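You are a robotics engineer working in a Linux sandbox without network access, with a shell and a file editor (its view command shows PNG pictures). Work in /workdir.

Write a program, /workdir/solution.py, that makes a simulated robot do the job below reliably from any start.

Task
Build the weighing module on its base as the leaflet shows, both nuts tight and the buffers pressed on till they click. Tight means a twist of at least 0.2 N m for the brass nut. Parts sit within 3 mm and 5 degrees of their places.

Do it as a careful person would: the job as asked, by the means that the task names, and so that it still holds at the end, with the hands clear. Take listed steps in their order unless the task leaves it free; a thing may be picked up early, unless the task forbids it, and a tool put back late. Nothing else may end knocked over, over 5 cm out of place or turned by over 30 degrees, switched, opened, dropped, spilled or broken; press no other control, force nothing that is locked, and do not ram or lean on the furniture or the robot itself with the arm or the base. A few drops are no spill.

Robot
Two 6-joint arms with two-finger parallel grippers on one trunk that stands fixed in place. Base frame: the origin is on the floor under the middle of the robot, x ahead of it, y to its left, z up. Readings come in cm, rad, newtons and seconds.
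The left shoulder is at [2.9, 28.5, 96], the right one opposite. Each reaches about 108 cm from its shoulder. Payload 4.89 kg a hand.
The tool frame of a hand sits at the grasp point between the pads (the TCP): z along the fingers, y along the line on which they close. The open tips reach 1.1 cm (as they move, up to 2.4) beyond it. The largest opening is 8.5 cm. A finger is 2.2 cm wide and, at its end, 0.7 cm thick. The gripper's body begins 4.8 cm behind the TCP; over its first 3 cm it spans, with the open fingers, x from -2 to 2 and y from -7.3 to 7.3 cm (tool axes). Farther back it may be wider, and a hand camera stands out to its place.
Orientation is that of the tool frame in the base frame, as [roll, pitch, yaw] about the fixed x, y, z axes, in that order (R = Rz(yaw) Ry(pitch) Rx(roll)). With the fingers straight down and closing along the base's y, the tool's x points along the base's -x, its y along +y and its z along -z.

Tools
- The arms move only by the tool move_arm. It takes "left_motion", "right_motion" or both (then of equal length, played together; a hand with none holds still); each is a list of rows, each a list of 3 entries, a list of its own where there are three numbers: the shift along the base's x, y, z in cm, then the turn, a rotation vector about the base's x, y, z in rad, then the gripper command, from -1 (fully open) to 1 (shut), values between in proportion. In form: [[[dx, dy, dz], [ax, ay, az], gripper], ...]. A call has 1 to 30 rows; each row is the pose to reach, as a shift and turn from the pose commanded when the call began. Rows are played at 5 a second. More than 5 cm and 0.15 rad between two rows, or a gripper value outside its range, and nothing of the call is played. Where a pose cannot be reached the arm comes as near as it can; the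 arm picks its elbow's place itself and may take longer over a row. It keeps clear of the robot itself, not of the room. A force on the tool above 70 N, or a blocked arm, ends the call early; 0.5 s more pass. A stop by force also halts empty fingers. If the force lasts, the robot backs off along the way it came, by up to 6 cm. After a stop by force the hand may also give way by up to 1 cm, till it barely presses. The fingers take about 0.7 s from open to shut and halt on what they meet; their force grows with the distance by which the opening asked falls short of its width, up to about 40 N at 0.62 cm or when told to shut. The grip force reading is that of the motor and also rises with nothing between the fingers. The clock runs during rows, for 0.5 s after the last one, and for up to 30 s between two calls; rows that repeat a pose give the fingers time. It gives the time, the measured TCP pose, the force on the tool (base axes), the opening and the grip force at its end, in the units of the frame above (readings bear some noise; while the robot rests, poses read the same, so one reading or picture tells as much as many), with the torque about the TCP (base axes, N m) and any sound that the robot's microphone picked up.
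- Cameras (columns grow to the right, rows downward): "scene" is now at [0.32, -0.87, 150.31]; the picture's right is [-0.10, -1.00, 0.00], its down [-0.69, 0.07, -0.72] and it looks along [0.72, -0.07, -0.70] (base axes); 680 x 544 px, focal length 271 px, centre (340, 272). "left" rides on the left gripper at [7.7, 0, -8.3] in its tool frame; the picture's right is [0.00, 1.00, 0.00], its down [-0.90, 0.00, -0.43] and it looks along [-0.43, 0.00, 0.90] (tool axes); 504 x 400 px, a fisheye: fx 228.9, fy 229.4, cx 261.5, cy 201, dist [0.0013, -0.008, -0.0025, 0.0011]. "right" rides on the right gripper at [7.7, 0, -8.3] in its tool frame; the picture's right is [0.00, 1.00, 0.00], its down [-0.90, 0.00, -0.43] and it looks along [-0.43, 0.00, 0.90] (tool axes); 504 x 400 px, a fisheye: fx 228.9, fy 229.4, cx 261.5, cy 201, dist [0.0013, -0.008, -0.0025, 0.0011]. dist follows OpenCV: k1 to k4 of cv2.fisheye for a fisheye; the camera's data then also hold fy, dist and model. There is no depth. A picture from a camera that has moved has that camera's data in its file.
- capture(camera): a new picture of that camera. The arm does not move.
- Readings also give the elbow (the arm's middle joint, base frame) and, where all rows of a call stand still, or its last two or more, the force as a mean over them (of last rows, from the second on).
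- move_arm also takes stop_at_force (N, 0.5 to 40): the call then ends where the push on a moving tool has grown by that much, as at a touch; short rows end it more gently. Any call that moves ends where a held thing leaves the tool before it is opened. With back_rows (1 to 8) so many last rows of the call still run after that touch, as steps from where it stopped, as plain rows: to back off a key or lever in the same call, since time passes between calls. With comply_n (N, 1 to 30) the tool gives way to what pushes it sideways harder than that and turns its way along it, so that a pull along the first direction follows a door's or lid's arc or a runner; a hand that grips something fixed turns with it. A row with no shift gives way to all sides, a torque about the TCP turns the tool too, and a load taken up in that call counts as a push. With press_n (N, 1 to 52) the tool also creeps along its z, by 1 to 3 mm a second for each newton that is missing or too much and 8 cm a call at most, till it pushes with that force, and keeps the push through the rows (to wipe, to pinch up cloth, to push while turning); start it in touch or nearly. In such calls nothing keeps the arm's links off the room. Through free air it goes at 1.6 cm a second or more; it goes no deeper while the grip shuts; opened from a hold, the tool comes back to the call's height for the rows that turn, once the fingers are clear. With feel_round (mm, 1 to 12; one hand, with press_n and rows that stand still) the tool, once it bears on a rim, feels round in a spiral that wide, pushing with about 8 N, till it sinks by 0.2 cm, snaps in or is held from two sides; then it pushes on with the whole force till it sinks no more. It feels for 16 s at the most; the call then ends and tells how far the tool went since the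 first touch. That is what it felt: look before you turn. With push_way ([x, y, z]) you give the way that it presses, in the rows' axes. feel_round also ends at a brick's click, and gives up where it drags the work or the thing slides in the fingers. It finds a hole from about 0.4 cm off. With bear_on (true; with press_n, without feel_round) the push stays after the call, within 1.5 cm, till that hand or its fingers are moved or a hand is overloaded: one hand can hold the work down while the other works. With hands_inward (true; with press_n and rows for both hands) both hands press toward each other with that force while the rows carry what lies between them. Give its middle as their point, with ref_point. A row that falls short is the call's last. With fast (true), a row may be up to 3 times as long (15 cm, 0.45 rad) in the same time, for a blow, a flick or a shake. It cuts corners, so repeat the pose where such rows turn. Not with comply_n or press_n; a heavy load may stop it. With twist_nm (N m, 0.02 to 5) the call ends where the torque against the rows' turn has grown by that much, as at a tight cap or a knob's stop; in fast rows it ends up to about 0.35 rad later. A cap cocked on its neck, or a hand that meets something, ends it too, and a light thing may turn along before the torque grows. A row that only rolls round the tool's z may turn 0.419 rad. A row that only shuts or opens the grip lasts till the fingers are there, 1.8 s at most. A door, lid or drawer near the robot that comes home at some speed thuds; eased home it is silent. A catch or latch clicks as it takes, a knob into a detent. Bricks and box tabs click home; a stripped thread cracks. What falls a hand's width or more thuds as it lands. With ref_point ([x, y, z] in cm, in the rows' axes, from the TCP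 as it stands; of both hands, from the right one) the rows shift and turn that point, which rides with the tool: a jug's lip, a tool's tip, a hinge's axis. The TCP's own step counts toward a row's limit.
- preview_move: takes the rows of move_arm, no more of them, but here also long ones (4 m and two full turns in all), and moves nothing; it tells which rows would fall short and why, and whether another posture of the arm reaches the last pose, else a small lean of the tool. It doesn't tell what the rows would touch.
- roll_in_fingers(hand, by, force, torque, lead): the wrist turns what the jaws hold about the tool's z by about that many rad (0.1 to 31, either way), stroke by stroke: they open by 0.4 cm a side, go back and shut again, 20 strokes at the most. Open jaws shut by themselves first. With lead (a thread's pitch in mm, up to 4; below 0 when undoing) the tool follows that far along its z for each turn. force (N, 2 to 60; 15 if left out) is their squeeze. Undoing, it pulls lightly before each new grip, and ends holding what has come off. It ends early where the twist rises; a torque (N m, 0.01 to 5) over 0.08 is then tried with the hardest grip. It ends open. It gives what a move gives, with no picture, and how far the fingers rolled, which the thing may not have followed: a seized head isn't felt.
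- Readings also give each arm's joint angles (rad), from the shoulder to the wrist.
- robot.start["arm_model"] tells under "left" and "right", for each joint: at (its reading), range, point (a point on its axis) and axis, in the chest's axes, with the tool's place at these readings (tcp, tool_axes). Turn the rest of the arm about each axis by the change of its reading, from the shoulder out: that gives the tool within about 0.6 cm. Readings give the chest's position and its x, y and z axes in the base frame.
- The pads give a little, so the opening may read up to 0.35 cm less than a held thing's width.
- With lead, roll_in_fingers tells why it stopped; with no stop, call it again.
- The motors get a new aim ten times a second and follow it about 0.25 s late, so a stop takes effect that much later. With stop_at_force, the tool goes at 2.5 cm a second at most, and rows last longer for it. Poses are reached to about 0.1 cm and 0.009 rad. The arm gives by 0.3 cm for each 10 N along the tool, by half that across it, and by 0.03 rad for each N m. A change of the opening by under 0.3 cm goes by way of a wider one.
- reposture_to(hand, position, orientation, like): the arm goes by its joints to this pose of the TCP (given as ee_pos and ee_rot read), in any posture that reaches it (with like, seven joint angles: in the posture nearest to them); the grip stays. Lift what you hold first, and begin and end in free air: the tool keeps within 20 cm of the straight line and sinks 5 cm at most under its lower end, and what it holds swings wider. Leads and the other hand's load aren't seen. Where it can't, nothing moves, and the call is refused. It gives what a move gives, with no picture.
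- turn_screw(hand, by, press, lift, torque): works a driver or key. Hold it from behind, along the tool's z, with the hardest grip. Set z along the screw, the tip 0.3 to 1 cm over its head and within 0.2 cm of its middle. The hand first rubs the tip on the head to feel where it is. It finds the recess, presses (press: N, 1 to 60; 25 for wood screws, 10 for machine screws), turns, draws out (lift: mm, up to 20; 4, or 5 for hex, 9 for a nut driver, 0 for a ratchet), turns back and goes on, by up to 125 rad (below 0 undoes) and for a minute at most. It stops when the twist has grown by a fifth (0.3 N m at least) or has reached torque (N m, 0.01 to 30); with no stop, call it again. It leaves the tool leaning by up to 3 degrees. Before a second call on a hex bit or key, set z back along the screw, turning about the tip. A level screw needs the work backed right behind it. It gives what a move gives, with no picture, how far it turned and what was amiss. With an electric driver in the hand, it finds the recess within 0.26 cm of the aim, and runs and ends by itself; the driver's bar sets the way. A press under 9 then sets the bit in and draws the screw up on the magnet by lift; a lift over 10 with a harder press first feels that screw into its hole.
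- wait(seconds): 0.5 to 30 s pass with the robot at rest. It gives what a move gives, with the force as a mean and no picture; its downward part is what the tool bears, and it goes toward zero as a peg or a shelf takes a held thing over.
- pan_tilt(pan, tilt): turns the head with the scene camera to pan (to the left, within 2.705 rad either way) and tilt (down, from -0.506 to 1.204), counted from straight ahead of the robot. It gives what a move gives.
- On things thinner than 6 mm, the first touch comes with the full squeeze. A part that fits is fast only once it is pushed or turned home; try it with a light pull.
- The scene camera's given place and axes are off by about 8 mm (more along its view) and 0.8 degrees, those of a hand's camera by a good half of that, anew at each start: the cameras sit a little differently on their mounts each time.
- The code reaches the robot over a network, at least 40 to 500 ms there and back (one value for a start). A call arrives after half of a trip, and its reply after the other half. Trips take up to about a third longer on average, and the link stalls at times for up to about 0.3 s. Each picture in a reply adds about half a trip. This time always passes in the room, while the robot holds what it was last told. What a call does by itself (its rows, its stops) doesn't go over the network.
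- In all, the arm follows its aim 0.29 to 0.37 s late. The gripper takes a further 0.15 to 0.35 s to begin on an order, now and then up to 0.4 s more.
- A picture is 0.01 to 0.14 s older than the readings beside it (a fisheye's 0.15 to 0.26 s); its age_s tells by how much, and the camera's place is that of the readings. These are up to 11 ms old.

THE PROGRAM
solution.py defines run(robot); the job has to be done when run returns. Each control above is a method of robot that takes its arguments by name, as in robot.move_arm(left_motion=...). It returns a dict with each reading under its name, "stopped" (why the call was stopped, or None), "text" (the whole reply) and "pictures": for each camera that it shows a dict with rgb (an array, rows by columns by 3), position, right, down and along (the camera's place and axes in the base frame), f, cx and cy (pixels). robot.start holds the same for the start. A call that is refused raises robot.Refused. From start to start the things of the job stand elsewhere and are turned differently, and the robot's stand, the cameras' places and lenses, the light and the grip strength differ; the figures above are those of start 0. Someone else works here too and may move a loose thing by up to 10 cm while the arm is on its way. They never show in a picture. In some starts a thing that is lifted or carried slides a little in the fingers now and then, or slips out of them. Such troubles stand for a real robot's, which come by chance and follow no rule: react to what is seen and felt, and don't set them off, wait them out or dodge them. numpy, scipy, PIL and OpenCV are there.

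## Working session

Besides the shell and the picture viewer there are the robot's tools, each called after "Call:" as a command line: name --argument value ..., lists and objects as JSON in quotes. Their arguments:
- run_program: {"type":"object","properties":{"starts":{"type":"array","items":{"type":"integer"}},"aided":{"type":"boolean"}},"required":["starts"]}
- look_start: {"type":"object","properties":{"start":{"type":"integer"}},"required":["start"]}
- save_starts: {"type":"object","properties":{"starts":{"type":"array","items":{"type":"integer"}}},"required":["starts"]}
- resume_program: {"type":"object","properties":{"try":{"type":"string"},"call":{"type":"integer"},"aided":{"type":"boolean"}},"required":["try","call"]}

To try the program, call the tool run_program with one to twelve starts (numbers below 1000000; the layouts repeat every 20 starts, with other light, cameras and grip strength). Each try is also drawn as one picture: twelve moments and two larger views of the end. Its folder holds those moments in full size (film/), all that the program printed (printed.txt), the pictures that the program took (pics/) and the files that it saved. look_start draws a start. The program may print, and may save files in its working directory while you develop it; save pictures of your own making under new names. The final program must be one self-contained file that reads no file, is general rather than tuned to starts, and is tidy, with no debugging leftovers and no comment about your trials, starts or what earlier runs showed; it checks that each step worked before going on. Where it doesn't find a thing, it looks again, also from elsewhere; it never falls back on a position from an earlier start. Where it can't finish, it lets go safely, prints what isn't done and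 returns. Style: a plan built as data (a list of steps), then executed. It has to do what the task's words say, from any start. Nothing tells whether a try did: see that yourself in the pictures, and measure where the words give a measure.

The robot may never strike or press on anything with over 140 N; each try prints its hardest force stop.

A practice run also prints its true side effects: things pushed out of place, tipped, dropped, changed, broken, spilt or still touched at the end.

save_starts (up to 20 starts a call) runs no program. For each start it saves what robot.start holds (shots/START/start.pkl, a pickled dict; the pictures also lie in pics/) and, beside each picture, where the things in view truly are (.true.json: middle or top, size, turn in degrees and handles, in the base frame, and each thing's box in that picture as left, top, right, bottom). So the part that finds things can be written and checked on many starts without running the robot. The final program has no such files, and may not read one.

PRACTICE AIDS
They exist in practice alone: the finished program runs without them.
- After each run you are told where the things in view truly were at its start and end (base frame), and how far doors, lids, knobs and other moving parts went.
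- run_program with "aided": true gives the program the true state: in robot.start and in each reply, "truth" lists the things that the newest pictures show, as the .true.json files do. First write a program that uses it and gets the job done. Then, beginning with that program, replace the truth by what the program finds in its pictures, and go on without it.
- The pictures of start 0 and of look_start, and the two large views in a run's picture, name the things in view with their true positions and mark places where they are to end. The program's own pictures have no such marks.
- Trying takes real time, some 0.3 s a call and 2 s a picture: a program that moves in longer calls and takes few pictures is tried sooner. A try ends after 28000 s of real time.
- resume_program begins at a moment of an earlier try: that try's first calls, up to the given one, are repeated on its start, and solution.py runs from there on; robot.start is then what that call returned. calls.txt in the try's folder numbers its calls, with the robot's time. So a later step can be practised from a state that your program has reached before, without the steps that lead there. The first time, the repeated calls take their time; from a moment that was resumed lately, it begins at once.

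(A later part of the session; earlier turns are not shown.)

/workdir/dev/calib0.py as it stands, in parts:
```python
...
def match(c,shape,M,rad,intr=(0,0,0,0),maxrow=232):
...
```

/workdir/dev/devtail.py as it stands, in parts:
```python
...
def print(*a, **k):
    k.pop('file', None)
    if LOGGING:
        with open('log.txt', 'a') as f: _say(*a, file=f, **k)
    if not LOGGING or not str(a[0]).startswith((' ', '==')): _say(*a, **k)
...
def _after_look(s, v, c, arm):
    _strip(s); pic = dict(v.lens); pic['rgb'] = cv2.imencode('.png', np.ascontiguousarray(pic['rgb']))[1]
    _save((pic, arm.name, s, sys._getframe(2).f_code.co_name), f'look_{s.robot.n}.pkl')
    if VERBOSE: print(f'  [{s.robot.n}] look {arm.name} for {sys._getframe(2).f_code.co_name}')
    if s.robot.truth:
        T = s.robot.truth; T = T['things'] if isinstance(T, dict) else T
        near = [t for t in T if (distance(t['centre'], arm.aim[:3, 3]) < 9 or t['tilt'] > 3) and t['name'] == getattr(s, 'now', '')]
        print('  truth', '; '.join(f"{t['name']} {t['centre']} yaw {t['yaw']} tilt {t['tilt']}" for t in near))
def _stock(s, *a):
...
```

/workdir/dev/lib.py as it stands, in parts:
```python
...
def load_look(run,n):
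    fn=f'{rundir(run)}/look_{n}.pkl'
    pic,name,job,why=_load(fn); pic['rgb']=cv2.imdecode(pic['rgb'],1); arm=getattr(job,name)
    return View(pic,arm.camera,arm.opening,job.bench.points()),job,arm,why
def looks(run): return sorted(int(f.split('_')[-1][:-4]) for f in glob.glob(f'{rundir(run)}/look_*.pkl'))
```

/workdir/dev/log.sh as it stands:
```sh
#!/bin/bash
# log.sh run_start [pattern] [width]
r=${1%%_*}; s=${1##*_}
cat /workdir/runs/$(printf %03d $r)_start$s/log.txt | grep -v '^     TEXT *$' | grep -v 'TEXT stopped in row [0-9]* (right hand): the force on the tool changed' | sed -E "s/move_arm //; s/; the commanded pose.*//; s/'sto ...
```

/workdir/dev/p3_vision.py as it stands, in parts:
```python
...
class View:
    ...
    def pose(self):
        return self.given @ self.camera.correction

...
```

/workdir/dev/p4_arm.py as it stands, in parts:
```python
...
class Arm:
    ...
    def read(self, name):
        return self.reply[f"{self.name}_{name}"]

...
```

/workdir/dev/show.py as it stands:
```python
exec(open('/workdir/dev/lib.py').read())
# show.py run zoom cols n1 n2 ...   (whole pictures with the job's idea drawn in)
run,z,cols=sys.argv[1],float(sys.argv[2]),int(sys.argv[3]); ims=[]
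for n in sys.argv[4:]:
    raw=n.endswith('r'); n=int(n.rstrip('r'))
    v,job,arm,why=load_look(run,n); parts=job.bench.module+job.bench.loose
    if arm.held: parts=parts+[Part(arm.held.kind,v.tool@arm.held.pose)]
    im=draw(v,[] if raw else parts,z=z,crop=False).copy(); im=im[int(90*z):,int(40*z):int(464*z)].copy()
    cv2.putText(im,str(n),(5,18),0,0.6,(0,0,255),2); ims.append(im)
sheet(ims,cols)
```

```bash
cd /workdir/dev; sed -i "s/t\['tilt'\] > 3/t.get('tilt', 0) > 3/; s/{t\['yaw'\]} tilt {t\['tilt'\]}/{t.get('yaw')} tilt {t.get('tilt')}/; s/t\['name'\] == getattr(s, 'now', '')\]/t['name'] == getattr(s, 'now', '') and 'centre' in t]/; s/near = \[t for t in T if (distance/near = [t for t in T if 'centre' in t and (distance/" devtail.py; grep -n "truth" devtail.py; ./log.sh 17_1 . 260 | awk '/== line_up load cell/{c++} c==1' | head -60
```

```text
15:    def __init__(s, robot): s.r = robot; s.start = robot.start; s.Refused = robot.Refused; s.n = CALL0; s.pics = 0; s.truth = None; s.t0 = time.time()
22:            if name == 'capture': s.pics += 1; s.truth = r.get('truth')
26:                      {k: v for k, v in r.items() if not k.startswith(('left', 'right', 'chest', 'head')) and k not in ('time', 'text', 'stopped', 'pictures', 'truth')} or '')
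63:    if s.robot.truth:
64:        T = s.robot.truth; T = T['things'] if isinstance(T, dict) else T
66:        print('  truth', '; '.join(f"{t['name']} {t['centre']} yaw {t.get('yaw')} tilt {t.get('tilt')}" for t in near))
== line_up load cell (checkpoint 76)
  [77] t=195.5 r n=25  p=[85.24, -9.15, 84.01] r=[3.138, 0.006, -1.573] F=[0.15, -0.09, -2.2] M=[0.02, -0.01, -0.01] w=3.01 g=26.8  
  [78] look right for measure_hold
  truth load cell [85.2, -9.2, 84.0] yaw -90.0 tilt 1
  hold moved [ 0.021  0.015 -0.058] [0.001 0.003 0.003] agree 0.59 0.46 centre [85.16 -9.17 84.06]
  [79] t=197.4 r n=3  p=[85.15, -8.94, 82.71] r=[-3.138, 0.003, -1.572] F=[0.32, 0.08, -2.12] M=[-0.01, 0.0, -0.03] w=3.01 g=26.9  
  [80] look right for measure_hold
  truth load cell [85.1, -8.9, 82.7] yaw -90.0 tilt 1
  hold moved [ 0.012  0.003 -0.033] [ 0.     0.001 -0.   ] agree 0.60 0.45 centre [85.07 -9.   82.81]
  [81] t=199.4 r n=3  p=[85.16, -8.85, 82.54] r=[-3.138, 0.003, -1.572] F=[-0.23, 0.31, -2.21] M=[-0.01, 0.0, 0.03] w=3.01 g=27.0  
  [82] t=203.1 r n=23 {saf: 6} p=[85.19, -8.94, 80.58] r=[3.138, 0.012, -1.571] F=[0.7, -0.7, -2.4] M=[0.01, 0.0, 0.0] w=3.01 g=27.0 row 15: FORCE
  lower gap 1.70
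  [83] t=207.7 r n=2 {'press_n': 10, 'feel_round': 3} p=[85.24, -8.99, 79.99] r=[3.131, 0.03, -1.566] F=[-1.3, -1.92, 5.25] M=[-0.1, 0.0, 0.02] w=3.01 g=26.7 row 2: SANK
     TEXT the right tool went since the first touch: [0.05, -0.01, -0.36] | row 2: SANK
  [84] t=216.0 r n=2 {'press_n': 10, 'feel_round': 3} p=[85.23, -9.02, 79.98] r=[3.14, 0.037, -1.553] F=[0.34, -0.11, 5.42] M=[-0.16, -0.01, -0.08] w=3.01 g=26.7 row 2: SANK
     TEXT the right tool went since the first touch: [-0.01, -0.03, 0.0] | row 2: SANK
  [85] t=233.4 r n=2 {'press_n': 10, 'feel_round': 3} p=[84.92, -9.24, 79.89] r=[-3.14, 0.061, -1.489] F=[0.11, -0.16, 4.42] M=[0.03, -0.08, -0.71] w=3.03 g=27.0  {'the right tool went since the first touch': [-0.35, -0.23, -0.07]}
     TEXT the right tool went since the first touch: [-0.35, -0.23, -0.07]
  [86] t=235.8 r n=8  p=[84.42, -9.3, 82.36] r=[3.134, 0.058, -1.466] F=[-0.02, -0.05, -2.13] M=[0.01, -0.01, 0.02] w=3.0 g=27.2  
!! Trouble in slip at call 86: the load cell did not go onto its pins
load cell: the load cell did not go onto its pins
== load cell (checkpoint 86)
  [87] t=238.8 r n=11  p=[72.96, -19.35, 79.18] r=[3.14, 0.005, -1.569] F=[0.2, 0.23, -2.44] M=[0.0, -0.02, 0.02] w=3.0 g=26.7  
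  [88] look right for measure_hold
  truth load cell [73.0, -19.3, 79.2] yaw -90.0 tilt 5
  hold moved [-0.316  0.013 -0.093] [ 0.001 -0.078  0.007] agree 0.89 0.43 centre [ 72.87 -19.28  79.29]
  [89] t=240.7 r n=3  p=[73.07, -19.7, 78.42] r=[3.138, -0.07, -1.56] F=[-0.18, -0.27, -2.13] M=[-0.05, -0.02, -0.03] w=3.0 g=26.6  
  [90] t=244.0 r n=12 {saf: 4} p=[73.19, -19.64, 76.46] r=[3.138, -0.078, -1.561] F=[0.6, -0.9, -1.9] M=[0.0, 0.0, -0.01] w=3.0 g=26.6 row 12: FORCE
  [91] t=245.6 r n=2  p=[73.2, -19.63, 76.47] r=[3.138, -0.078, -1.561] F=[0.24, -0.1, -0.4] M=[-0.02, 0.02, -0.01] w=4.24 g=0.1  
  [92] t=247.5 r n=6  p=[72.99, -19.5, 78.02] r=[3.138, -0.078, -1.561] F=[-0.13, 0.0, 0.14] M=[0.01, 0.01, 0.0] w=4.24 g=0.0  
  [93] t=249.3 r n=5  p=[73.06, -19.2, 81.57] r=[3.138, -0.078, -1.561] F=[-0.18, 0.21, 0.21] M=[-0.04, 0.02, 0.0] w=4.24 g=0.0  
  loose: carrier (87.6,15.8) 9 s0.86; nut (67.5,-2.8) -0 s0.94; buffer (86.7,-47.5) 0 s0.90; buffer (65.1,-40.4) 0 s0.72; buffer (68.6,-34.6) 0 s0.71; block (75.6,-7.7) 58 s0.93; buffer (78.1,-24.6) -0 s0.83; pan (88.0,-32.4) 92 s0.89; nut (98.7,-34.7) 0 s0.95
  choose right direct load cell (73.00,-19.50,74.01) yaw -90.0 tilt 0.0 cost 0.22 lean 0.00 w 3.0 open 4.8
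  [94] t=252.3 r n=5  p=[73.0, -19.53, 81.71] r=[-3.135, 0.002, -1.572] F=[0.3, 0.18, -0.02] M=[-0.02, 0.0, -0.02] w=4.24 g=0.0  
  [95] t=253.9 r n=2  p=[73.0, -19.53, 81.71] r=[-3.135, 0.002, -1.572] F=[0.08, -0.07, -0.16] M=[0.0, 0.0, -0.03] w=4.89 g=0.1  
  [96] look right for sight
  truth load cell [73.2, -19.6, 76.5] yaw -90.0 tilt 0
  sight True (73.12,-19.56,74.01) yaw -90.1 tilt 0.0
  [97] t=257.0 r n=3  p=[73.05, -19.53, 81.63] r=[3.14, 0.002, -1.573] F=[0.44, 0.36, -0.12] M=[-0.01, -0.03, 0.01] w=4.83 g=0.1  
  [98] t=261.0 r n=16 {saf: 8} p=[73.28, -19.47, 76.53] r=[3.14, 0.002, -1.573] F=[0.23, -0.19, 0.08] M=[0.02, 0.01, 0.01] w=4.83 g=0.3  
  [99] look right for sight
  truth load cell [73.2, -19.6, 76.5] yaw -90.0 tilt 0
  sight True (73.08,-19.55,74.01) yaw -89.9 tilt 0.0
  [100] t=263.6 r n=4 {saf: 8} p=[73.14, -19.57, 76.62] r=[3.14, 0.002, -1.573] F=[-0.1, -0.03, -0.07] M=[0.01, 0.0, -0.02] w=4.83 g=0.1  
  [101] t=265.4 r n=2  p=[73.14, -19.57, 76.64] r=[3.141, 0.002, -1.573] F=[-0.06, -0.15, 0.38] M=[-0.18, -0.05, -0.02] w=2.95 g=26.5  
  [102] t=267.2 r n=5  p=[73.14, -19.64, 78.58] r=[3.14, 0.002, -1.573] F=[0.04, 0.11, -1.93] M=[0.0, -0.02, -0.03] w=2.95 g=26.9  
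  pick True 2.95
```

```bash
cd /workdir/dev; for s in 1 14 4 5 7 9; do echo "--- $s"; ./log.sh 17_$s . 400 | awk '/== line_up load cell/{c=1} /Trouble|inspect/{if(c)print substr($0,1,100); c=0} c' | grep -E 'saf|press_n|gap|Trouble|inspect|hold moved' | sed -E 's/ w=.*g=[0-9.]+//; s/t=[0-9.]+ r n=[0-9]+ //; s/.press_n.: 10, .feel_round.: 3/FEEL/; s/the right tool went since the first touch/went/; s/agree.*centre//' | cut -c1-170; done
```

```text
--- 1
  hold moved [ 0.021  0.015 -0.058] [0.001 0.003 0.003]  [85.16 -9.17 84.06]
  hold moved [ 0.012  0.003 -0.033] [ 0.     0.001 -0.   ]  [85.07 -9.   82.81]
  [82] {saf: 6} p=[85.19, -8.94, 80.58] r=[3.138, 0.012, -1.571] F=[0.7, -0.7, -2.4] M=[0.01, 0.0, 0.0] row 15: FORCE
  lower gap 1.70
  [83] {FEEL} p=[85.24, -8.99, 79.99] r=[3.131, 0.03, -1.566] F=[-1.3, -1.92, 5.25] M=[-0.1, 0.0, 0.02] row 2: SANK
  [84] {FEEL} p=[85.23, -9.02, 79.98] r=[3.14, 0.037, -1.553] F=[0.34, -0.11, 5.42] M=[-0.16, -0.01, -0.08] row 2: SANK
  [85] {FEEL} p=[84.92, -9.24, 79.89] r=[-3.14, 0.061, -1.489] F=[0.11, -0.16, 4.42] M=[0.03, -0.08, -0.71]  {'went': [-0.35, -0.23, -0.07]}
!! Trouble in slip at call 86: the load cell did not go onto its pins
  hold moved [0.075 0.027 0.284] [-0.     0.003  0.004]  [85.3  -8.94 83.9 ]
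  hold moved [0.003 0.004 0.001] [-0.  0. -0.]  [84.43 -8.94 82.85]
  [108] {saf: 6} p=[84.57, -9.1, 80.96] r=[3.138, 0.009, -1.525] F=[-0.2, -0.9, -2.5] M=[0.01, 0.0, -0.02] row 15: FORCE
  lower gap 1.65
  [109] {FEEL} p=[84.65, -9.17, 80.37] r=[3.14, 0.028, -1.515] F=[-0.23, -2.0, 3.52] M=[-0.21, -0.05, -0.02] row 2: SANK
  [110] {FEEL} p=[84.45, -9.15, 80.36] r=[3.135, 0.026, -1.563] F=[-0.72, -0.51, 5.86] M=[-0.12, 0.01, 0.02] row 2: SANK
  [111] {FEEL} p=[84.28, -9.34, 80.26] r=[3.138, 0.043, -1.524] F=[0.29, -0.37, 4.86] M=[0.07, -0.12, -0.64]  {'went': [-0.16, -0.16, -0.07]}
!! Trouble in slip at call 112: the load cell did not go onto its pins
  hold moved [ 0.045  0.034 -0.036] [0.    0.004 0.003]  [84.54 -9.11 83.97]
  hold moved [ 0.015  0.006 -0.016] [ 0.     0.003 -0.001]  [84.19 -9.06 82.83]
  [134] {saf: 6} p=[84.12, -9.0, 82.12] r=[-3.136, 0.009, -1.503] F=[0.6, 0.5, -1.1] M=[0.0, 0.0, 0.03] row 10: FORCE
  lower gap 3.09
  [135] {FEEL} p=[84.19, -9.32, 80.12] r=[-3.14, 0.131, -1.502] F=[0.33, -1.64, 3.65] M=[-0.11, -0.05, -0.02] row 2: SANK
  [136] {FEEL} p=[83.85, -9.56, 80.13] r=[3.131, 0.164, -1.506] F=[-0.28, -0.01, 4.74] M=[0.02, 0.14, 0.49]  {'went': [-0.35, -0.24, 0.03]}
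  [137] {FEEL} p=[83.48, -9.6, 80.14] r=[3.133, 0.159, -1.578] F=[-4.62, 0.2, 5.96] M=[-0.14, 0.01, -0.04] row 2: SANK
!! Trouble in slip at call 138: the load cell did not go onto its pins
  hold moved [0.075 0.045 0.665] [-0.001 -0.002  0.005]  [84.01 -9.02 83.42]
  hold moved [0.005 0.006 0.006] [-0.001 -0.001 -0.001]  [83.87 -9.11 82.93]
  [159] {saf: 6} p=[83.93, -9.02, 79.84] r=[-3.14, -0.012, -1.48] F=[-0.3, 0.1, 0.0] M=[0.01, 0.04, 0.0] row 23: FORCE
  lower gap 0.12
  [160] {saf: 6} p=[83.93, -9.04, 79.88] r=[-3.136, -0.003, -1.48] F=[-0.48, 0.29, 0.3] M=[-0.15, 0.0, -0.01]  
  [161] {saf: 3} p=[83.91, -9.03, 79.84] r=[-3.136, -0.007, -1.48] F=[-1.8, 0.7, -1.7] M=[0.03, 0.03, 0.01] row 5: FORCE
  [165] look right for inspect
--- 14
  hold moved [ 0.014 -0.018 -0.046] [-0.001  0.003  0.001]  [85.51 -9.19 84.17]
  hold moved [ 0.013 -0.006 -0.016] [0.    0.002 0.001]  [85.52 -9.2  82.85]
  [77] {saf: 6} p=[85.08, -9.06, 80.71] r=[3.141, 0.003, -1.578] F=[1.9, 0.3, -1.3] M=[0.13, -0.08, -0.12] row 14: FORCE
  lower gap 1.83
  [78] {FEEL} p=[85.17, -9.01, 79.92] r=[-3.138, 0.033, -1.567] F=[-0.25, -0.45, 5.2] M=[-0.06, 0.02, 0.03] row 2: SANK
  [79] {FEEL} p=[84.97, -9.02, 79.9] r=[-3.14, 0.033, -1.62] F=[-0.69, -0.37, 5.56] M=[-0.07, 0.0, 0.03] row 2: SANK
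  [80] {FEEL} p=[84.84, -8.98, 79.91] r=[-3.138, 0.029, -1.657] F=[-0.69, -0.8, 5.54] M=[-0.04, -0.03, 0.11] row 2: SANK
!! Trouble in slip at call 81: the load cell did not go onto its pins
  hold moved [ 0.022 -0.023 -0.027] [0.    0.002 0.002]  [85.38 -9.2  84.22]
  hold moved [ 0.01  -0.004 -0.014] [0.    0.001 0.001]  [85.3  -9.11 82.9 ]
  [102] {saf: 6} p=[85.13, -8.91, 81.25] r=[3.136, 0.002, -1.578] F=[0.8, -0.3, -1.7] M=[0.04, -0.02, 0.0] row 12: FORCE
  lower gap 2.33
  [103] {FEEL} p=[85.16, -9.1, 80.05] r=[3.138, 0.086, -1.562] F=[-0.14, -1.93, 4.2] M=[-0.08, 0.01, -0.03] row 2: SANK
  [104] {FEEL} p=[84.54, -9.23, 80.19] r=[3.135, 0.103, -1.609] F=[-0.89, -0.8, 4.63] M=[0.25, 0.05, 0.4]  {'went': [-0.65, -0.14, 0.15]}
  [105] {FEEL} p=[84.15, -9.25, 80.12] r=[3.138, 0.108, -1.683] F=[-4.41, 0.7, 5.48] M=[-0.01, -0.01, -0.04] row 2: SANK
!! Trouble in slip at call 106: the load cell did not go onto its pins
  hold moved [-0.016 -0.024 -0.034] [-0.     0.001 -0.   ]  [85.73 -8.82 84.01]
  hold moved [ 0.004 -0.003 -0.015] [0.    0.    0.001]  [84.82 -9.12 82.97]
  [127] {saf: 6} p=[84.63, -9.14, 82.06] r=[-3.133, 0.011, -1.553] F=[1.7, -0.1, -1.5] M=[0.07, -0.12, -0.12] row 10: FORCE
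  lower gap 3.03
  [128] {FEEL} p=[84.71, -9.07, 79.1] r=[-3.14, -0.002, -1.564] F=[0.99, 0.73, 1.6] M=[0.1, 0.03, 0.02] row 2: SANK
  [129] {saf: 6} p=[84.74, -9.07, 79.1] r=[-3.14, -0.002, -1.548] F=[1.12, 0.52, -1.94] M=[0.01, 0.0, -0.04]  
  [130] {saf: 3} p=[84.74, -9.07, 79.1] r=[-3.14, -0.002, -1.548] F=[0.7, -0.4, -0.8] M=[-0.03, 0.01, 0.0] row 3: FORCE
  [134] look right for inspect
--- 4
  hold moved [ 0.087  0.032 -0.045] [0.    0.001 0.008]  [85.2  -8.83 84.14]
  hold moved [ 0.017  0.007 -0.022] [ 0.     0.001 -0.001]  [85.19 -8.91 82.87]
  [78] {saf: 6} p=[85.2, -8.93, 80.88] r=[3.141, 0.004, 1.566] F=[-0.7, 0.9, -0.9] M=[0.04, 0.02, 0.03] row 14: FORCE
  lower gap 1.93
  [79] {FEEL} p=[85.1, -8.99, 79.05] r=[3.138, 0.002, 1.539] F=[-0.16, -2.4, 4.03] M=[0.01, 0.03, 0.02] row 2: SANK
  [80] {saf: 6} p=[85.25, -8.99, 79.06] r=[-3.141, 0.002, 1.571] F=[-0.97, 0.19, -2.07] M=[-0.01, 0.03, 0.05]  
  [81] {saf: 3} p=[85.24, -9.0, 79.06] r=[3.14, 0.002, 1.569] F=[-0.1, 0.2, -2.3] M=[0.01, 0.05, 0.02] row 4: FORCE
  [85] look right for inspect
--- 5
  hold moved [ 0.07   0.023 -0.041] [0.001 0.003 0.005]  [85.24 -9.03 84.08]
  hold moved [ 0.014 -0.003 -0.012] [0.    0.002 0.   ]  [85.26 -9.14 82.91]
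  [78] {saf: 6} p=[85.23, -8.94, 80.24] r=[3.142, 0.007, -1.575] F=[0.5, 0.5, -2.0] M=[0.0, -0.01, -0.01] row 17: FORCE
  lower gap 1.36
  [79] {FEEL} p=[85.2, -9.01, 79.0] r=[3.14, -0.005, -1.581] F=[-0.74, -0.81, 5.16] M=[-0.02, -0.05, 0.01] row 2: SANK
  [80] {saf: 6} p=[85.17, -9.01, 79.01] r=[3.14, -0.004, -1.574] F=[-0.64, 0.69, 2.6] M=[-0.26, 0.03, -0.05]  
  [81] {saf: 3} p=[85.2, -9.02, 79.01] r=[3.14, -0.002, -1.574] F=[-0.8, 1.5, 0.7] M=[-0.21, 0.02, -0.03] row 4: FORCE
  [85] look right for inspect
--- 7
  hold moved [0.146 0.015 0.53 ] [0.    0.018 0.002]  [85.02 -8.91 83.6 ]
  hold moved [-0.007  0.021  0.009] [ 0.    -0.    -0.004]  [85.15 -9.05 82.91]
  [207] {saf: 6} p=[85.1, -9.14, 79.77] r=[-3.14, 0.012, 1.574] F=[0.0, 1.1, -2.5] M=[-0.01, 0.04, 0.0] row 23: FORCE
  lower gap 0.17
  [208] {saf: 6} p=[85.13, -9.11, 79.82] r=[3.138, 0.024, 1.576] F=[0.01, -0.21, -0.28] M=[0.11, 0.03, 0.0]  
  [209] {saf: 3} p=[85.13, -9.13, 79.81] r=[3.14, 0.021, 1.576] F=[-0.1, 0.7, -1.4] M=[0.07, -0.01, 0.01] row 4: FORCE
  [213] look right for inspect
--- 9
  hold moved [ 0.038  0.046 -0.027] [0.001 0.005 0.007]  [85.32 -8.94 84.17]
  hold moved [ 0.018 -0.002 -0.012] [ 0.001  0.004 -0.001]  [85.32 -8.97 82.91]
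  [78] {saf: 6} p=[85.15, -9.02, 79.12] r=[3.141, 0.003, -1.567] F=[0.6, 0.2, -1.8] M=[0.0, 0.02, -0.01] row 23: FORCE
  lower gap 0.07
  [79] {saf: 6} p=[85.17, -9.03, 79.15] r=[-3.14, 0.009, -1.574] F=[0.55, 0.35, -0.1] M=[-0.12, -0.01, 0.04]  
  [80] {saf: 3} p=[85.16, -9.03, 79.15] r=[-3.14, 0.011, -1.576] F=[0.7, 0.0, -0.9] M=[-0.06, -0.02, 0.01] row 4: FORCE
  [84] look right for inspect
```

```bash
cd /workdir/dev; cat > lg.sh <<'EOF'
#!/bin/bash
# lg.sh run_start from to [pattern]: compact log between two call numbers
./log.sh $1 . 600 | awk -v a=$2 -v b=$3 'match($0,/^  \[[0-9]+\]/){n=substr($0,4,RLENGTH-4)+0} n>=a && n<=b' | grep -v -E '^     TEXT (row|the right|fingers)|^  truth $|^[a-z ]+[0-9]?: the |look (right|left) for' | grep -E "${4:-.}" | sed -E 's/ g=[0-9.]+//; s/t=([0-9]+)\.[0-9] ([rl]) n=[0-9]+ +/t\1 \2 /; s/.press_n.: ([0-9]+), .feel_round.: /FEEL\1 /; s/the right tool went since the first touch/went/; s/, /,/g; s/ r=\[/ r[/; s/ p=\[/ [/' | cut -c1-${5:-200}
EOF
chmod +x lg.sh; ./lg.sh 17_7 40 165 'Trouble|truth|hold moved|FEEL|gap|choose|pick|saf: 6|base moved|inspect|left the'
```

```text
  truth spacer block [70.0,-30.5,74.5] yaw 149.0 tilt 0
  truth spacer block [70.0,-30.5,74.5] yaw 149.0 tilt 0
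  [48] t133 r [70.15,-30.3,78.68] r[-3.14,0.001,2.599] F=[-0.26,0.01,-0.13] M=[0.03,0.03,0.03] w=0.0 row 5: the held thing left the tool
!! Trouble in pick at call 48: the spacer block slipped as it was lifted
  truth spacer block [69.9,-30.5,74.5] yaw 147.0 tilt 0
  choose right direct spacer block (69.93,-30.45,74.02) yaw 147.9 tilt 0.0 cost 0.08 lean 0.00 w 3.0 open 4.8
  truth spacer block [69.9,-30.5,74.5] yaw 147.0 tilt 0
  truth spacer block [69.9,-30.5,74.5] yaw 147.0 tilt 0
  pick True 3.0
  [61] t164 r [84.87,-5.22,84.12] r[3.138,-0.005,-1.586] F=[0.2,1.37,0.29] M=[0.01,-0.02,0.01] w=0.01 row 21: the held thing left the tool
!! Trouble in travel at call 61: the hand was stopped on its way: row 21: the held thing left the tool
  truth spacer block [81.3,-11.6,75.9] yaw -121.0 tilt 0
  choose right MOVE spacer block (81.40,-11.64,75.42) yaw 58.7 tilt 0.0 cost 0.91 lean 0.00 w 4.4 open 6.2
  truth spacer block [81.3,-11.6,75.9] yaw -121.0 tilt 0
  truth spacer block [81.3,-11.6,75.9] yaw -121.0 tilt 0
  pick True 4.39
  truth spacer block [72.9,-4.8,77.1] yaw 0.0 tilt 0; spacer block [68.7,-12.4,74.5] yaw 1.0 tilt 0
  hold moved [0.085 0.021 0.021] [ 0.     0.001 -0.001] agree 0.83 0.80 centre [72.85 -4.68 77.08]
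  choose right direct spacer block (73.00,-4.50,74.02) yaw 180.0 tilt 0.0 cost 0.49 lean 0.00 w 4.4 open 6.2
  truth spacer block [73.1,-4.5,74.5] yaw 0.0 tilt 0
  truth spacer block [73.1,-4.5,74.5] yaw 0.0 tilt 0
  pick True 4.41
  [90] t231 r [85.23,-4.95,83.84] r[-3.141,-0.002,-3.131] F=[-0.05,0.25,-0.18] M=[0.01,0.0,0.0] w=0.0 row 17: the held thing left the tool
!! Trouble in travel at call 90: the hand was stopped on its way: row 17: the held thing left the tool
  truth spacer block [82.6,-4.8,75.9] yaw -96.0 tilt 0
  choose right direct spacer block (68.60,-12.42,74.02) yaw 0.7 tilt 0.0 cost 0.50 lean 0.00 w 4.4 open 6.2
  truth spacer block [68.7,-12.4,74.5] yaw 1.0 tilt 0
  truth spacer block [68.7,-12.4,74.5] yaw 1.0 tilt 0
  pick True 4.38
  truth spacer block [82.6,-4.8,75.9] yaw -96.0 tilt 0; spacer block [85.1,-5.0,81.9] yaw -90.0 tilt 0
  hold moved [0.008 0.032 0.002] [-0.     0.002  0.   ] agree 0.86 0.81 centre [85.16 -4.96 81.95]
  truth spacer block [82.6,-4.8,75.9] yaw -96.0 tilt 0; spacer block [85.1,-4.9,80.8] yaw -90.0 tilt 0
  hold moved [ 0.005  0.006 -0.002] [ 0.     0.001 -0.001] agree 0.89 0.81 centre [85.16 -4.89 80.82]
  [109] t270 r {saf: 6} [85.14,-4.92,81.92] r[3.141,0.002,-3.138] F=[0.1,0.1,0.7] M=[0.01,0.01,-0.01] w=4.38 row 10: FORCE
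  lower gap 4.09
!! Trouble in slip at call 113: the spacer block did not go onto its pins
  truth spacer block [80.5,5.3,76.9] yaw -90.0 tilt 0
  hold moved [-0.035  0.     0.015] [-0.     0.003  0.001] agree 0.87 0.81 centre [80.6   5.36 76.93]
  choose right direct spacer block (80.50,5.50,74.02) yaw -90.0 tilt 0.0 cost 0.36 lean 0.00 w 4.4 open 6.2
  truth spacer block [80.4,5.5,74.5] yaw -90.0 tilt 0
  truth spacer block [80.4,5.5,74.5] yaw -90.0 tilt 0
  pick True 4.4
  truth spacer block [82.8,-4.7,75.9] yaw -96.0 tilt 0; spacer block [85.1,-4.9,82.1] yaw -90.0 tilt 0
  hold moved [-0.022  0.031  0.003] [ 0.     0.003 -0.002] agree 0.85 0.80 centre [85.09 -4.87 82.1 ]
  truth spacer block [82.8,-4.7,75.9] yaw -96.0 tilt 0; spacer block [85.1,-5.0,80.8] yaw -90.0 tilt 0
  hold moved [ 0.006  0.007 -0.002] [ 0.     0.003 -0.002] agree 0.87 0.80 centre [85.09 -4.94 80.85]
  [134] t329 r {saf: 6} [85.21,-4.88,78.78] r[-3.142,0.009,3.14] F=[0.3,-0.4,0.1] M=[0.04,-0.01,-0.02] w=4.4 row 20: FORCE
  lower gap 1.04
!! Trouble in slip at call 138: the spacer block did not go onto its pins
  truth spacer block [80.4,5.6,76.9] yaw -90.0 tilt 0
  hold moved [-0.02   0.     0.008] [0.    0.003 0.   ] agree 0.90 0.80 centre [80.5   5.66 76.91]
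  choose left MOVE spacer block (82.82,-4.73,75.42) yaw 84.5 tilt 0.0 cost 0.85 lean 0.00 w 4.4 open 6.2
  truth spacer block [82.7,-4.6,75.9] yaw -96.0 tilt 0
  truth spacer block [82.7,-4.6,75.9] yaw -96.0 tilt 0
  pick True 4.42
  truth spacer block [73.0,-7.1,76.8] yaw -180.0 tilt 0
  hold moved [-0.009 -0.053  0.027] [ 0.     0.002 -0.001] agree 0.86 0.80 centre [73.   -7.02 76.88]
  choose right direct spacer block (73.00,-7.00,74.02) yaw 0.0 tilt 0.0 cost 0.49 lean 0.00 w 4.4 open 6.2
  truth spacer block [73.0,-7.1,74.5] yaw 180.0 tilt 0
```

```bash
cd /workdir/dev; ./lg.sh 17_7 109 113 . 190;  ./lg.sh 17_7 135 137 . 190; echo; ./lg.sh 17_7 385 550 'Trouble|truth pan|hold moved|press_n|gap|choose|pick|saf: 6|base moved|inspect|left the|heard|sight False' 170
```

```text
  [109] t270 r {saf: 6} [85.14,-4.92,81.92] r[3.141,0.002,-3.138] F=[0.1,0.1,0.7] M=[0.01,0.01,-0.01] w=4.38 row 10: FORCE
  lower gap 4.09
  [110] t274 r {FEEL10 3} [85.28,-4.93,78.83] r[-3.14,0.0,-3.14] F=[0.47,-0.5,3.84] M=[0.03,0.02,-0.03] w=4.38 row 2: SANK
  [111] t280 r {FEEL10 3} [85.4,-4.83,78.8] r[-3.14,-0.012,-3.141] F=[-0.31,0.01,7.68] M=[0.05,0.01,-0.04] w=4.38 row 2: SANK
  [112] t287 r {FEEL10 3} [85.3,-4.95,78.82] r[3.138,-0.01,-3.133] F=[-1.43,-1.66,7.47] M=[0.0,0.03,-0.01] w=4.38 row 2: SANK
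  [113] t289 r [85.33,-5.0,82.66] r[3.138,-0.01,-3.133] F=[0.13,-0.08,-0.13] M=[-0.01,0.01,0.0] w=4.38  
!! Trouble in slip at call 113: the spacer block did not go onto its pins
== lower spacer (checkpoint 113)
  [135] t347 r {FEEL10 3} [85.1,-4.94,78.75] r[-3.14,-0.002,3.136] F=[1.29,0.44,6.93] M=[-0.06,-0.2,0.12] w=4.4  {'went': [-0.08,-0.06,-0.02]}
  [136] t352 r {FEEL10 3} [85.22,-4.85,78.74] r[-3.138,-0.024,3.124] F=[3.12,-1.03,8.18] M=[0.03,0.03,-0.03] w=4.4 row 2: SANK
  [137] t357 r {FEEL10 3} [85.1,-4.98,78.75] r[3.14,-0.003,3.136] F=[-0.53,-0.89,6.69] M=[-0.01,-0.06,0.0] w=4.4 row 2: SANK

  truth pan buffer [80.4,-19.2,83.9] yaw -110.0 tilt 0
  hold moved [-0.002  0.012  0.005] [-0.    -0.001 -0.   ] agree 0.82 0.67 centre [ 80.55 -19.21  83.84]
  [387] t1220 r {saf: 6} [80.67,-19.25,83.44] r[-3.14,0.0,-3.129] F=[1.8,-0.1,1.7] M=[0.01,0.0,0.04] w=1.77 row 15: FORCE
     TEXT heard: snap | row 15: FORCE
  lower gap -0.05
  truth pan buffer [80.7,-19.2,82.1] yaw -110.0 tilt 0
  truth pan buffer [80.7,-19.2,82.1] yaw -110.0 tilt 0
  inspect buffer 2 err (-0.00,-0.04,0.11) yaw -0.0 tilt 0.0 score 0.83 in base frame (8.16,-4.51,6.60) yaw -0.0 tilt 0.0 world (80.62,-19.20,80.62) yaw -89.4 tilt 0.0
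  choose right direct pan buffer (77.22,-43.41,74.02) yaw -0.0 tilt 0.0 cost 0.02 lean 0.00 w 1.78 open 3.6
  truth pan buffer [77.2,-43.3,75.5] yaw -11.0 tilt 0
  truth pan buffer [77.2,-43.3,75.5] yaw -11.0 tilt 0
  pick True 1.78
  truth pan buffer [89.6,-9.1,89.5] yaw 41.0 tilt 0
!! Trouble in measure_hold at call 403: the pan buffer is not in the fingers as it should be
  truth pan buffer [82.9,2.7,82.5] yaw 94.0 tilt 0
!! Trouble in measure_hold at call 405: the pan buffer is not in the fingers as it should be
  choose right direct pan buffer (83.00,3.00,74.02) yaw 90.0 tilt 0.0 cost 0.13 lean 0.00 w 1.78 open 3.6
  truth pan buffer [83.0,2.9,75.5] yaw 94.0 tilt 0
  truth pan buffer [83.0,2.9,75.5] yaw 94.0 tilt 0
  pick True 1.77
  truth pan buffer [89.5,-9.2,85.1] yaw 39.0 tilt 1
  hold moved [0.016 0.049 0.008] [ 0.001 -0.001 -0.   ] agree 0.89 0.66 centre [89.52 -9.12 85.07]
  truth pan buffer [89.5,-9.2,84.0] yaw 39.0 tilt 1
  hold moved [-0.009  0.018  0.009] [ 0.    -0.001 -0.   ] agree 0.91 0.66 centre [89.53 -9.11 83.95]
  [424] t1295 r {saf: 6} [89.45,-9.26,84.3] r[-3.141,-0.004,-2.819] F=[0.0,0.5,0.7] M=[0.04,0.01,-0.03] w=1.77 row 10: FORCE
  lower gap 0.84
  [425] t1302 r {FEEL10 3} [89.71,-9.2,83.4] r[3.13,0.004,-2.817] F=[-0.77,0.1,6.85] M=[0.0,0.01,0.03] w=1.77 row 2: SANK
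  truth pan buffer [89.6,-9.2,82.1] yaw 39.0 tilt 0
  truth pan buffer [89.7,-19.2,82.1] yaw 168.0 tilt 0; pan buffer [89.6,-9.2,82.1] yaw 39.0 tilt 0
  inspect buffer 3 err (0.02,0.28,0.09) yaw -0.0 tilt 0.0 score 0.92 in base frame (-1.68,4.32,6.60) yaw -0.0 tilt 0.0 world (89.56,-9.20,80.62) yaw -89.5 tilt 0.0
  choose right direct pan buffer (90.29,-24.30,74.02) yaw 0.0 tilt 0.0 cost 0.70 lean 0.00 w 1.78 open 3.6
  truth pan buffer [89.7,-19.2,82.1] yaw 168.0 tilt 0; pan buffer [90.2,-24.4,75.5] yaw 154.0 tilt 0
  truth pan buffer [89.7,-19.2,82.1] yaw 168.0 tilt 0; pan buffer [90.2,-24.4,75.5] yaw 154.0 tilt 0
  pick True 1.77
  truth pan buffer [80.6,-9.3,85.2] yaw -115.0 tilt 2
  hold moved [-0.164  0.052 -0.003] [ 0.001 -0.     0.   ] agree 0.74 0.65 centre [80.81 -9.19 85.05]
  base moved (-0.30,-0.26,0.00) yaw 0.1 tilt 0.0
  truth pan buffer [80.8,-9.2,84.0] yaw -133.0 tilt 2; pan buffer [89.6,-9.2,82.1] yaw 39.0 tilt 0
  hold moved [-0.008  0.026 -0.001] [ 0.001 -0.    -0.   ] agree 0.71 0.65 centre [80.96 -9.15 83.82]
  base moved (-0.60,-0.51,0.00) yaw -0.0 tilt 0.0
  [445] t1343 r {saf: 6} [81.23,-8.78,84.31] r[-3.141,-0.002,-2.822] F=[-0.3,-0.1,0.9] M=[-0.01,0.0,-0.01] w=1.77 row 11: FORCE
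  lower gap 0.68
  [446] t1350 r {FEEL10 3} [81.61,-8.53,83.41] r[3.138,0.003,-2.822] F=[-0.42,-0.19,7.16] M=[0.02,0.05,-0.02] w=1.77 row 2: SANK
  [447] t1351 r {'press_n': 14} [81.61,-8.52,83.4] r[3.138,0.003,-2.822] F=[-1.82,-0.72,9.57] M=[-0.01,0.14,-0.02] w=1.77  
  [448] t1367 r {FEEL10 4} [82.38,-8.03,83.41] r[3.133,0.002,-2.782] F=[-0.35,-0.29,8.11] M=[0.08,0.06,-0.02] w=1.77  {'went': [0.78,0.48,-0.01]}
  [449] t1369 r {'press_n': 20} [82.41,-8.06,83.4] r[3.135,0.004,-2.782] F=[-4.8,2.87,15.41] M=[0.0,0.18,-0.03] w=1.77  
!! Trouble in click at call 450: the pan buffer did not click
  truth pan buffer [80.3,7.8,78.3] yaw -114.0 tilt 1
  hold moved [-0.035 -0.004 -0.005] [0.    0.001 0.   ] agree 0.94 0.65 centre [80.54  7.93 78.02]
  choose right direct pan buffer (80.50,8.00,74.02) yaw 90.0 tilt 0.0 cost 0.02 lean 0.00 w 1.78 open 3.6
  truth pan buffer [80.3,7.9,75.5] yaw -114.0 tilt 0
  truth pan buffer [80.3,7.9,75.5] yaw -114.0 tilt 0
  pick True 1.8
  truth pan buffer [81.3,-8.8,85.1] yaw -114.0 tilt 0
  hold moved [-0.057  0.045  0.006] [ 0.    -0.001 -0.   ] agree 0.82 0.66 centre [81.38 -8.75 85.04]
!! Trouble in track_base at call 467: the base is not where it was
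  truth pan buffer [80.3,7.9,78.1] yaw -114.0 tilt 0
  hold moved [-0.021  0.014  0.012] [-0.    -0.001 -0.   ] agree 0.93 0.66 centre [80.42  7.98 78.02]
  truth pan buffer [80.4,7.9,75.5] yaw -114.0 tilt 0
  truth pan buffer [80.7,-19.2,82.1] yaw -110.0 tilt 0
  choose right direct pan buffer (80.50,8.00,74.02) yaw 90.0 tilt 0.0 cost 0.02 lean 0.00 w 1.78 open 3.6
  truth pan buffer [80.4,7.9,75.5] yaw -114.0 tilt 0
  truth pan buffer [80.4,7.9,75.5] yaw -114.0 tilt 0
  pick True 1.82
  truth pan buffer [83.3,-10.1,85.1] yaw -43.0 tilt 1; pan buffer [89.6,-9.2,82.1] yaw 39.0 tilt 0
  hold moved [-0.07   0.031  0.013] [ 0.    -0.002 -0.   ] agree 0.78 0.67 centre [83.22 -9.94 85.07]
  truth pan buffer [83.4,-10.1,83.9] yaw -43.0 tilt 0; pan buffer [89.6,-9.2,82.1] yaw 39.0 tilt 0
  hold moved [-0.024  0.015  0.014] [ 0.    -0.002 -0.   ] agree 0.79 0.68 centre [83.33 -9.93 83.9 ]
  [500] t1481 r {saf: 6} [83.52,-10.05,83.41] r[-3.138,-0.005,-1.567] F=[-0.7,-0.8,5.0] M=[-0.01,0.05,0.0] w=1.82  
  lower gap -0.06
  [501] t1498 r {FEEL10 3} [83.34,-9.7,83.4] r[-3.14,-0.005,-1.578] F=[-0.1,-0.41,7.9] M=[-0.12,0.04,0.01] w=1.82  {'went': [-0.16,0.35,0.0]}
  [502] t1499 r {'press_n': 14} [83.34,-9.68,83.4] r[-3.136,-0.007,-1.569] F=[-1.17,-2.71,11.35] M=[-0.04,0.08,-0.01] w=1.82  
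  [503] t1516 r {FEEL10 4} [83.3,-9.62,83.39] r[-3.136,0.002,-1.569] F=[-0.02,-0.53,8.05] M=[0.03,0.07,0.0] w=1.82  {'went': [-0.04,0.06,0.0]}
  [504] t1518 r {'press_n': 20} [83.31,-9.61,83.39] r[-3.138,-0.002,-1.568] F=[-2.2,1.45,15.55] M=[0.02,0.14,-0.02] w=1.82  
!! Trouble in click at call 505: the pan buffer did not click
  truth pan buffer [82.9,5.4,78.2] yaw -160.0 tilt 0
  hold moved [-0.173  0.013  0.213] [ 0.     0.004 -0.   ] agree 0.94 0.68 centre [83.15  5.27 77.97]
  choose right direct pan buffer (83.00,5.50,74.02) yaw 45.0 tilt 0.0 cost 0.15 lean 0.00 w 1.78 open 3.6
  truth pan buffer [82.7,5.6,75.5] yaw -160.0 tilt 0
  truth pan buffer [82.7,5.6,75.5] yaw -160.0 tilt 0
  pick True 1.75
  [521] t1556 r [83.35,-7.95,86.41] r[-3.138,0.003,-1.59] F=[0.0,-0.7,0.3] M=[0.02,0.0,0.02] w=0.0 row 10: the held thing left the tool
     TEXT heard: thud | row 10: the held thing left the tool
!! Trouble in travel at call 521: the hand was stopped on its way: row 10: the held thing left the tool
  truth pan buffer [81.3,-2.8,76.3] yaw 166.0 tilt 90; pan buffer [89.6,-9.2,82.1] yaw 39.0 tilt 0
  truth pan buffer [81.3,-2.8,76.3] yaw 166.0 tilt 90
  truth pan buffer [81.3,-2.8,76.3] yaw 166.0 tilt 90
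  truth pan buffer [80.7,-19.2,82.1] yaw -110.0 tilt 0; pan buffer [81.3,-2.8,76.3] yaw 166.0 tilt 90
  truth pan buffer [81.3,-2.8,76.3] yaw 166.0 tilt 90
  truth pan buffer [81.3,-2.8,76.3] yaw 166.0 tilt 90
!! Trouble in choose at call 537: no pan buffer is to be had
  truth pan buffer [81.3,-2.8,76.3] yaw 166.0 tilt 90
  truth pan buffer [81.3,-2.8,76.3] yaw 166.0 tilt 90
  truth pan buffer [80.7,-19.2,82.1] yaw -110.0 tilt 0; pan buffer [81.3,-2.8,76.3] yaw 166.0 tilt 90
  truth pan buffer [81.3,-2.8,76.3] yaw 166.0 tilt 90
  truth pan buffer [81.3,-2.8,76.3] yaw 166.0 tilt 90
!! Trouble in choose at call 549: no pan buffer is to be had
```

```bash
cd /workdir/dev; ./lg.sh 17_7 397 410 . 170; python show.py 17_7 1 3 403r 405r 441 443 467 524
```

```text
  [397] t1240 r [77.3,-43.33,81.98] r[3.136,0.004,2.826] F=[-0.01,-0.1,-0.09] M=[-0.02,0.02,0.02] w=3.59  
  [398] t1244 r {saf: 8} [77.14,-43.31,76.86] r[-3.14,-0.003,2.826] F=[0.32,0.04,-0.02] M=[0.02,0.0,0.01] w=3.59  
  truth pan buffer [77.2,-43.3,75.5] yaw -11.0 tilt 0
  sight True (77.29,-43.30,74.02) yaw -0.0 tilt 0.0
  [400] t1247 r [77.15,-43.31,76.87] r[-3.14,-0.003,2.826] F=[0.02,-0.19,0.13] M=[-0.01,0.02,0.0] w=1.78  
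  [401] t1249 r [77.15,-43.3,78.87] r[-3.14,-0.003,2.826] F=[-0.12,-0.31,0.26] M=[0.02,0.02,0.0] w=1.78  
  pick True 1.78
== line_up buffer 3 (checkpoint 401)
  [402] t1254 r [89.53,-9.15,86.34] r[-3.141,-0.002,-2.817] F=[0.41,0.25,-0.46] M=[0.0,0.02,0.01] w=1.5  
  truth pan buffer [89.6,-9.1,89.5] yaw 41.0 tilt 0
!! Trouble in measure_hold at call 403: the pan buffer is not in the fingers as it should be
== buffer 3 (checkpoint 403)
  [404] t1258 r [82.9,2.66,79.37] r[-3.136,0.0,-1.881] F=[0.34,0.23,-0.9] M=[-0.01,0.01,0.01] w=1.5  
  truth pan buffer [82.9,2.7,82.5] yaw 94.0 tilt 0
!! Trouble in measure_hold at call 405: the pan buffer is not in the fingers as it should be
  [406] t1260 r [82.92,2.77,78.84] r[3.138,-0.002,-1.883] F=[0.05,0.24,-0.17] M=[0.01,-0.01,0.02] w=1.5  
  [407] t1263 r {saf: 4} [83.02,2.9,76.69] r[3.138,-0.002,-1.882] F=[-0.1,-0.4,0.8] M=[0.0,0.0,-0.02] w=1.5  
  [408] t1265 r [83.02,2.91,76.69] r[3.138,-0.002,-1.892] F=[-0.04,0.14,0.02] M=[0.04,-0.01,0.0] w=3.01  
  [409] t1267 r [82.91,2.99,78.14] r[3.138,-0.002,-1.892] F=[-0.04,-0.3,-0.06] M=[-0.01,0.0,-0.02] w=3.01  
  [410] t1269 r [82.93,3.07,81.64] r[3.138,-0.002,-1.892] F=[-0.11,0.09,0.03] M=[-0.02,0.01,-0.03] w=3.01  
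  loose: block1 (84.3,-4.9) 96 s0.51; pan (86.8,-40.9) 95 s0.69; cell1 (83.3,-20.1) -179 s0.46; buffer (90.3,-24.3) 0 s0.91; buffer (83.0,3.0) 90 s1.00
  choose right direct pan buffer (83.00,3.00,74.02) yaw 90.0 tilt 0.0 cost 0.13 lean 0.00 w 1.78 open 3.6Traceback (most recent call last):
  File "/workdir/dev/show.py", line 6, in <module>
    v,job,arm,why=load_look(run,n); parts=job.bench.module+job.bench.loose
                  ~~~~~~~~~^^^^^^^
  File "<string>", line 25, in load_look
  File "<string>", line 41, in _load
FileNotFoundError: [Errno 2] No such file or directory: '/workdir/runs/017_start7/look_524.pkl'
```

View /workdir/v/z.png

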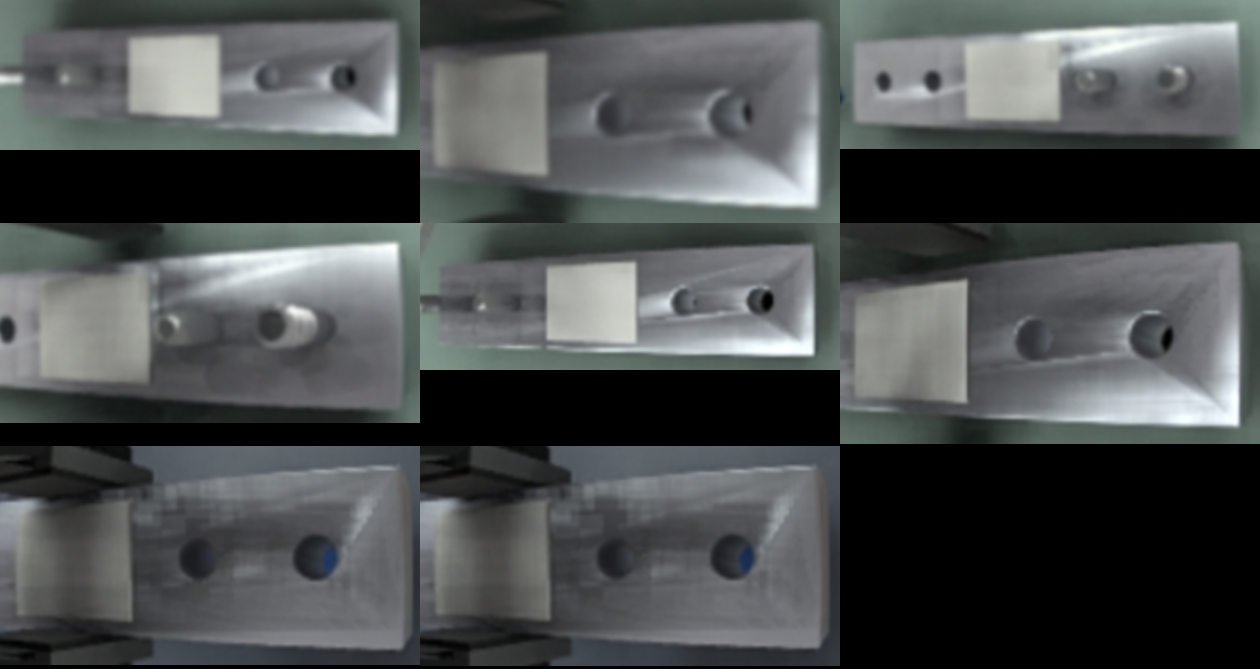

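```bash
cd /workdir/dev; ls ../runs/017_start7 | grep look_ | sed 's/look_//; s/.pkl//' | sort -n | awk '$1>425' | tr '\n' ' '; python show.py 17_7 1 3 403r 405r 441 443 467 525
```

```text
429 431 434 437 441 443 452 460 463 467 469 477 479 482 484 486 489 492 496 498 507 515 518 525 528 530 533 535 537 540 542 545 547 549 
```

View /workdir/v/z.png

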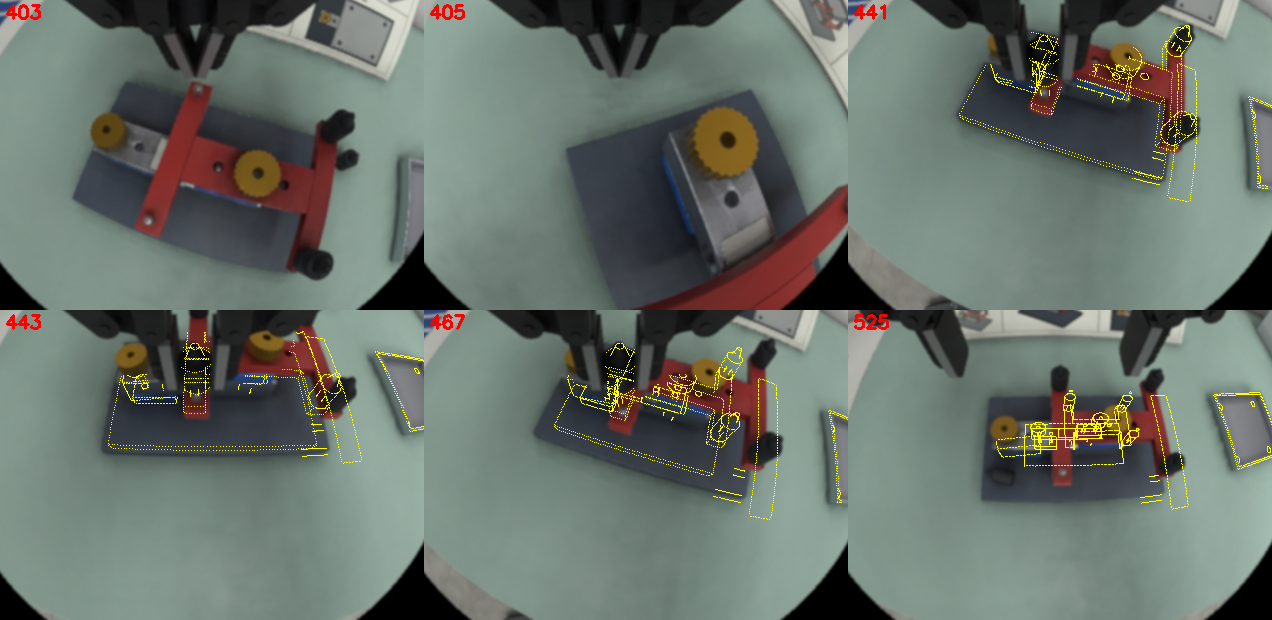

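```bash
cd /workdir/dev; cat > t9.py <<'EOF'
exec(open('/workdir/dev/lib.py').read())
for n in (100,300,403,431,441,443,467):
    n=min(looks('17_7'),key=lambda k:abs(k-n)); v,job,arm,why=load_look('17_7',n); print(n,np.linalg.det(job.bench.built['base'].pose[:3,:3])-1)
EOF
python t9.py
for r in 16_3 16_7 16_12 17_1 17_4 17_5 17_7 17_9 17_12 17_14; do echo "$r picks $(./log.sh $r 'pick True' | wc -l): $(./log.sh $r . 400| awk '/choose/{k=$4" "$5} /left the tool/&&!/TEXT|Trouble|^[a-z]/{printf "OUT(%s %s %s) ",k,$1,$4} /hold moved/{s=$0; gsub(/[\[\]]/," ",s); split(s,a," "); if(a[3]^2+a[5]^2>0.06) printf "slide(%s %.2f %.2f) ",k,a[3],a[5]}')"; done
```

```text
100 -4.440892098500626e-16
297 -5.3962528556716904e-08
403 -0.0031813621474188203
431 -0.028270592813712248
441 -0.08243669379165086
443 -0.2274828799080617
467 -0.5389751466301473
16_3 picks 19: slide(pan buffer 0.10 -0.44) 
16_7 picks 2: OUT(load cell [71] n=23) 
16_12 picks 2: OUT(load cell [71] n=22) 
17_1 picks 6: slide(load cell -0.32 -0.09) slide(load cell 0.07 0.28) slide(load cell -0.36 -0.08) slide(load cell 0.07 0.67) 
17_4 picks 5: 
17_5 picks 12: 
17_7 picks 22: OUT(spacer block [48] n=5) OUT(spacer block [61] n=22) OUT(spacer block [90] n=17) slide(load cell 0.15 0.53) slide(pan buffer -0.17 0.21) OUT(pan buffer [521] n=12) 
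17_9 picks 3: 
17_12 picks 1: slide(spacer block 0.03 0.44) 
17_14 picks 6: 
```

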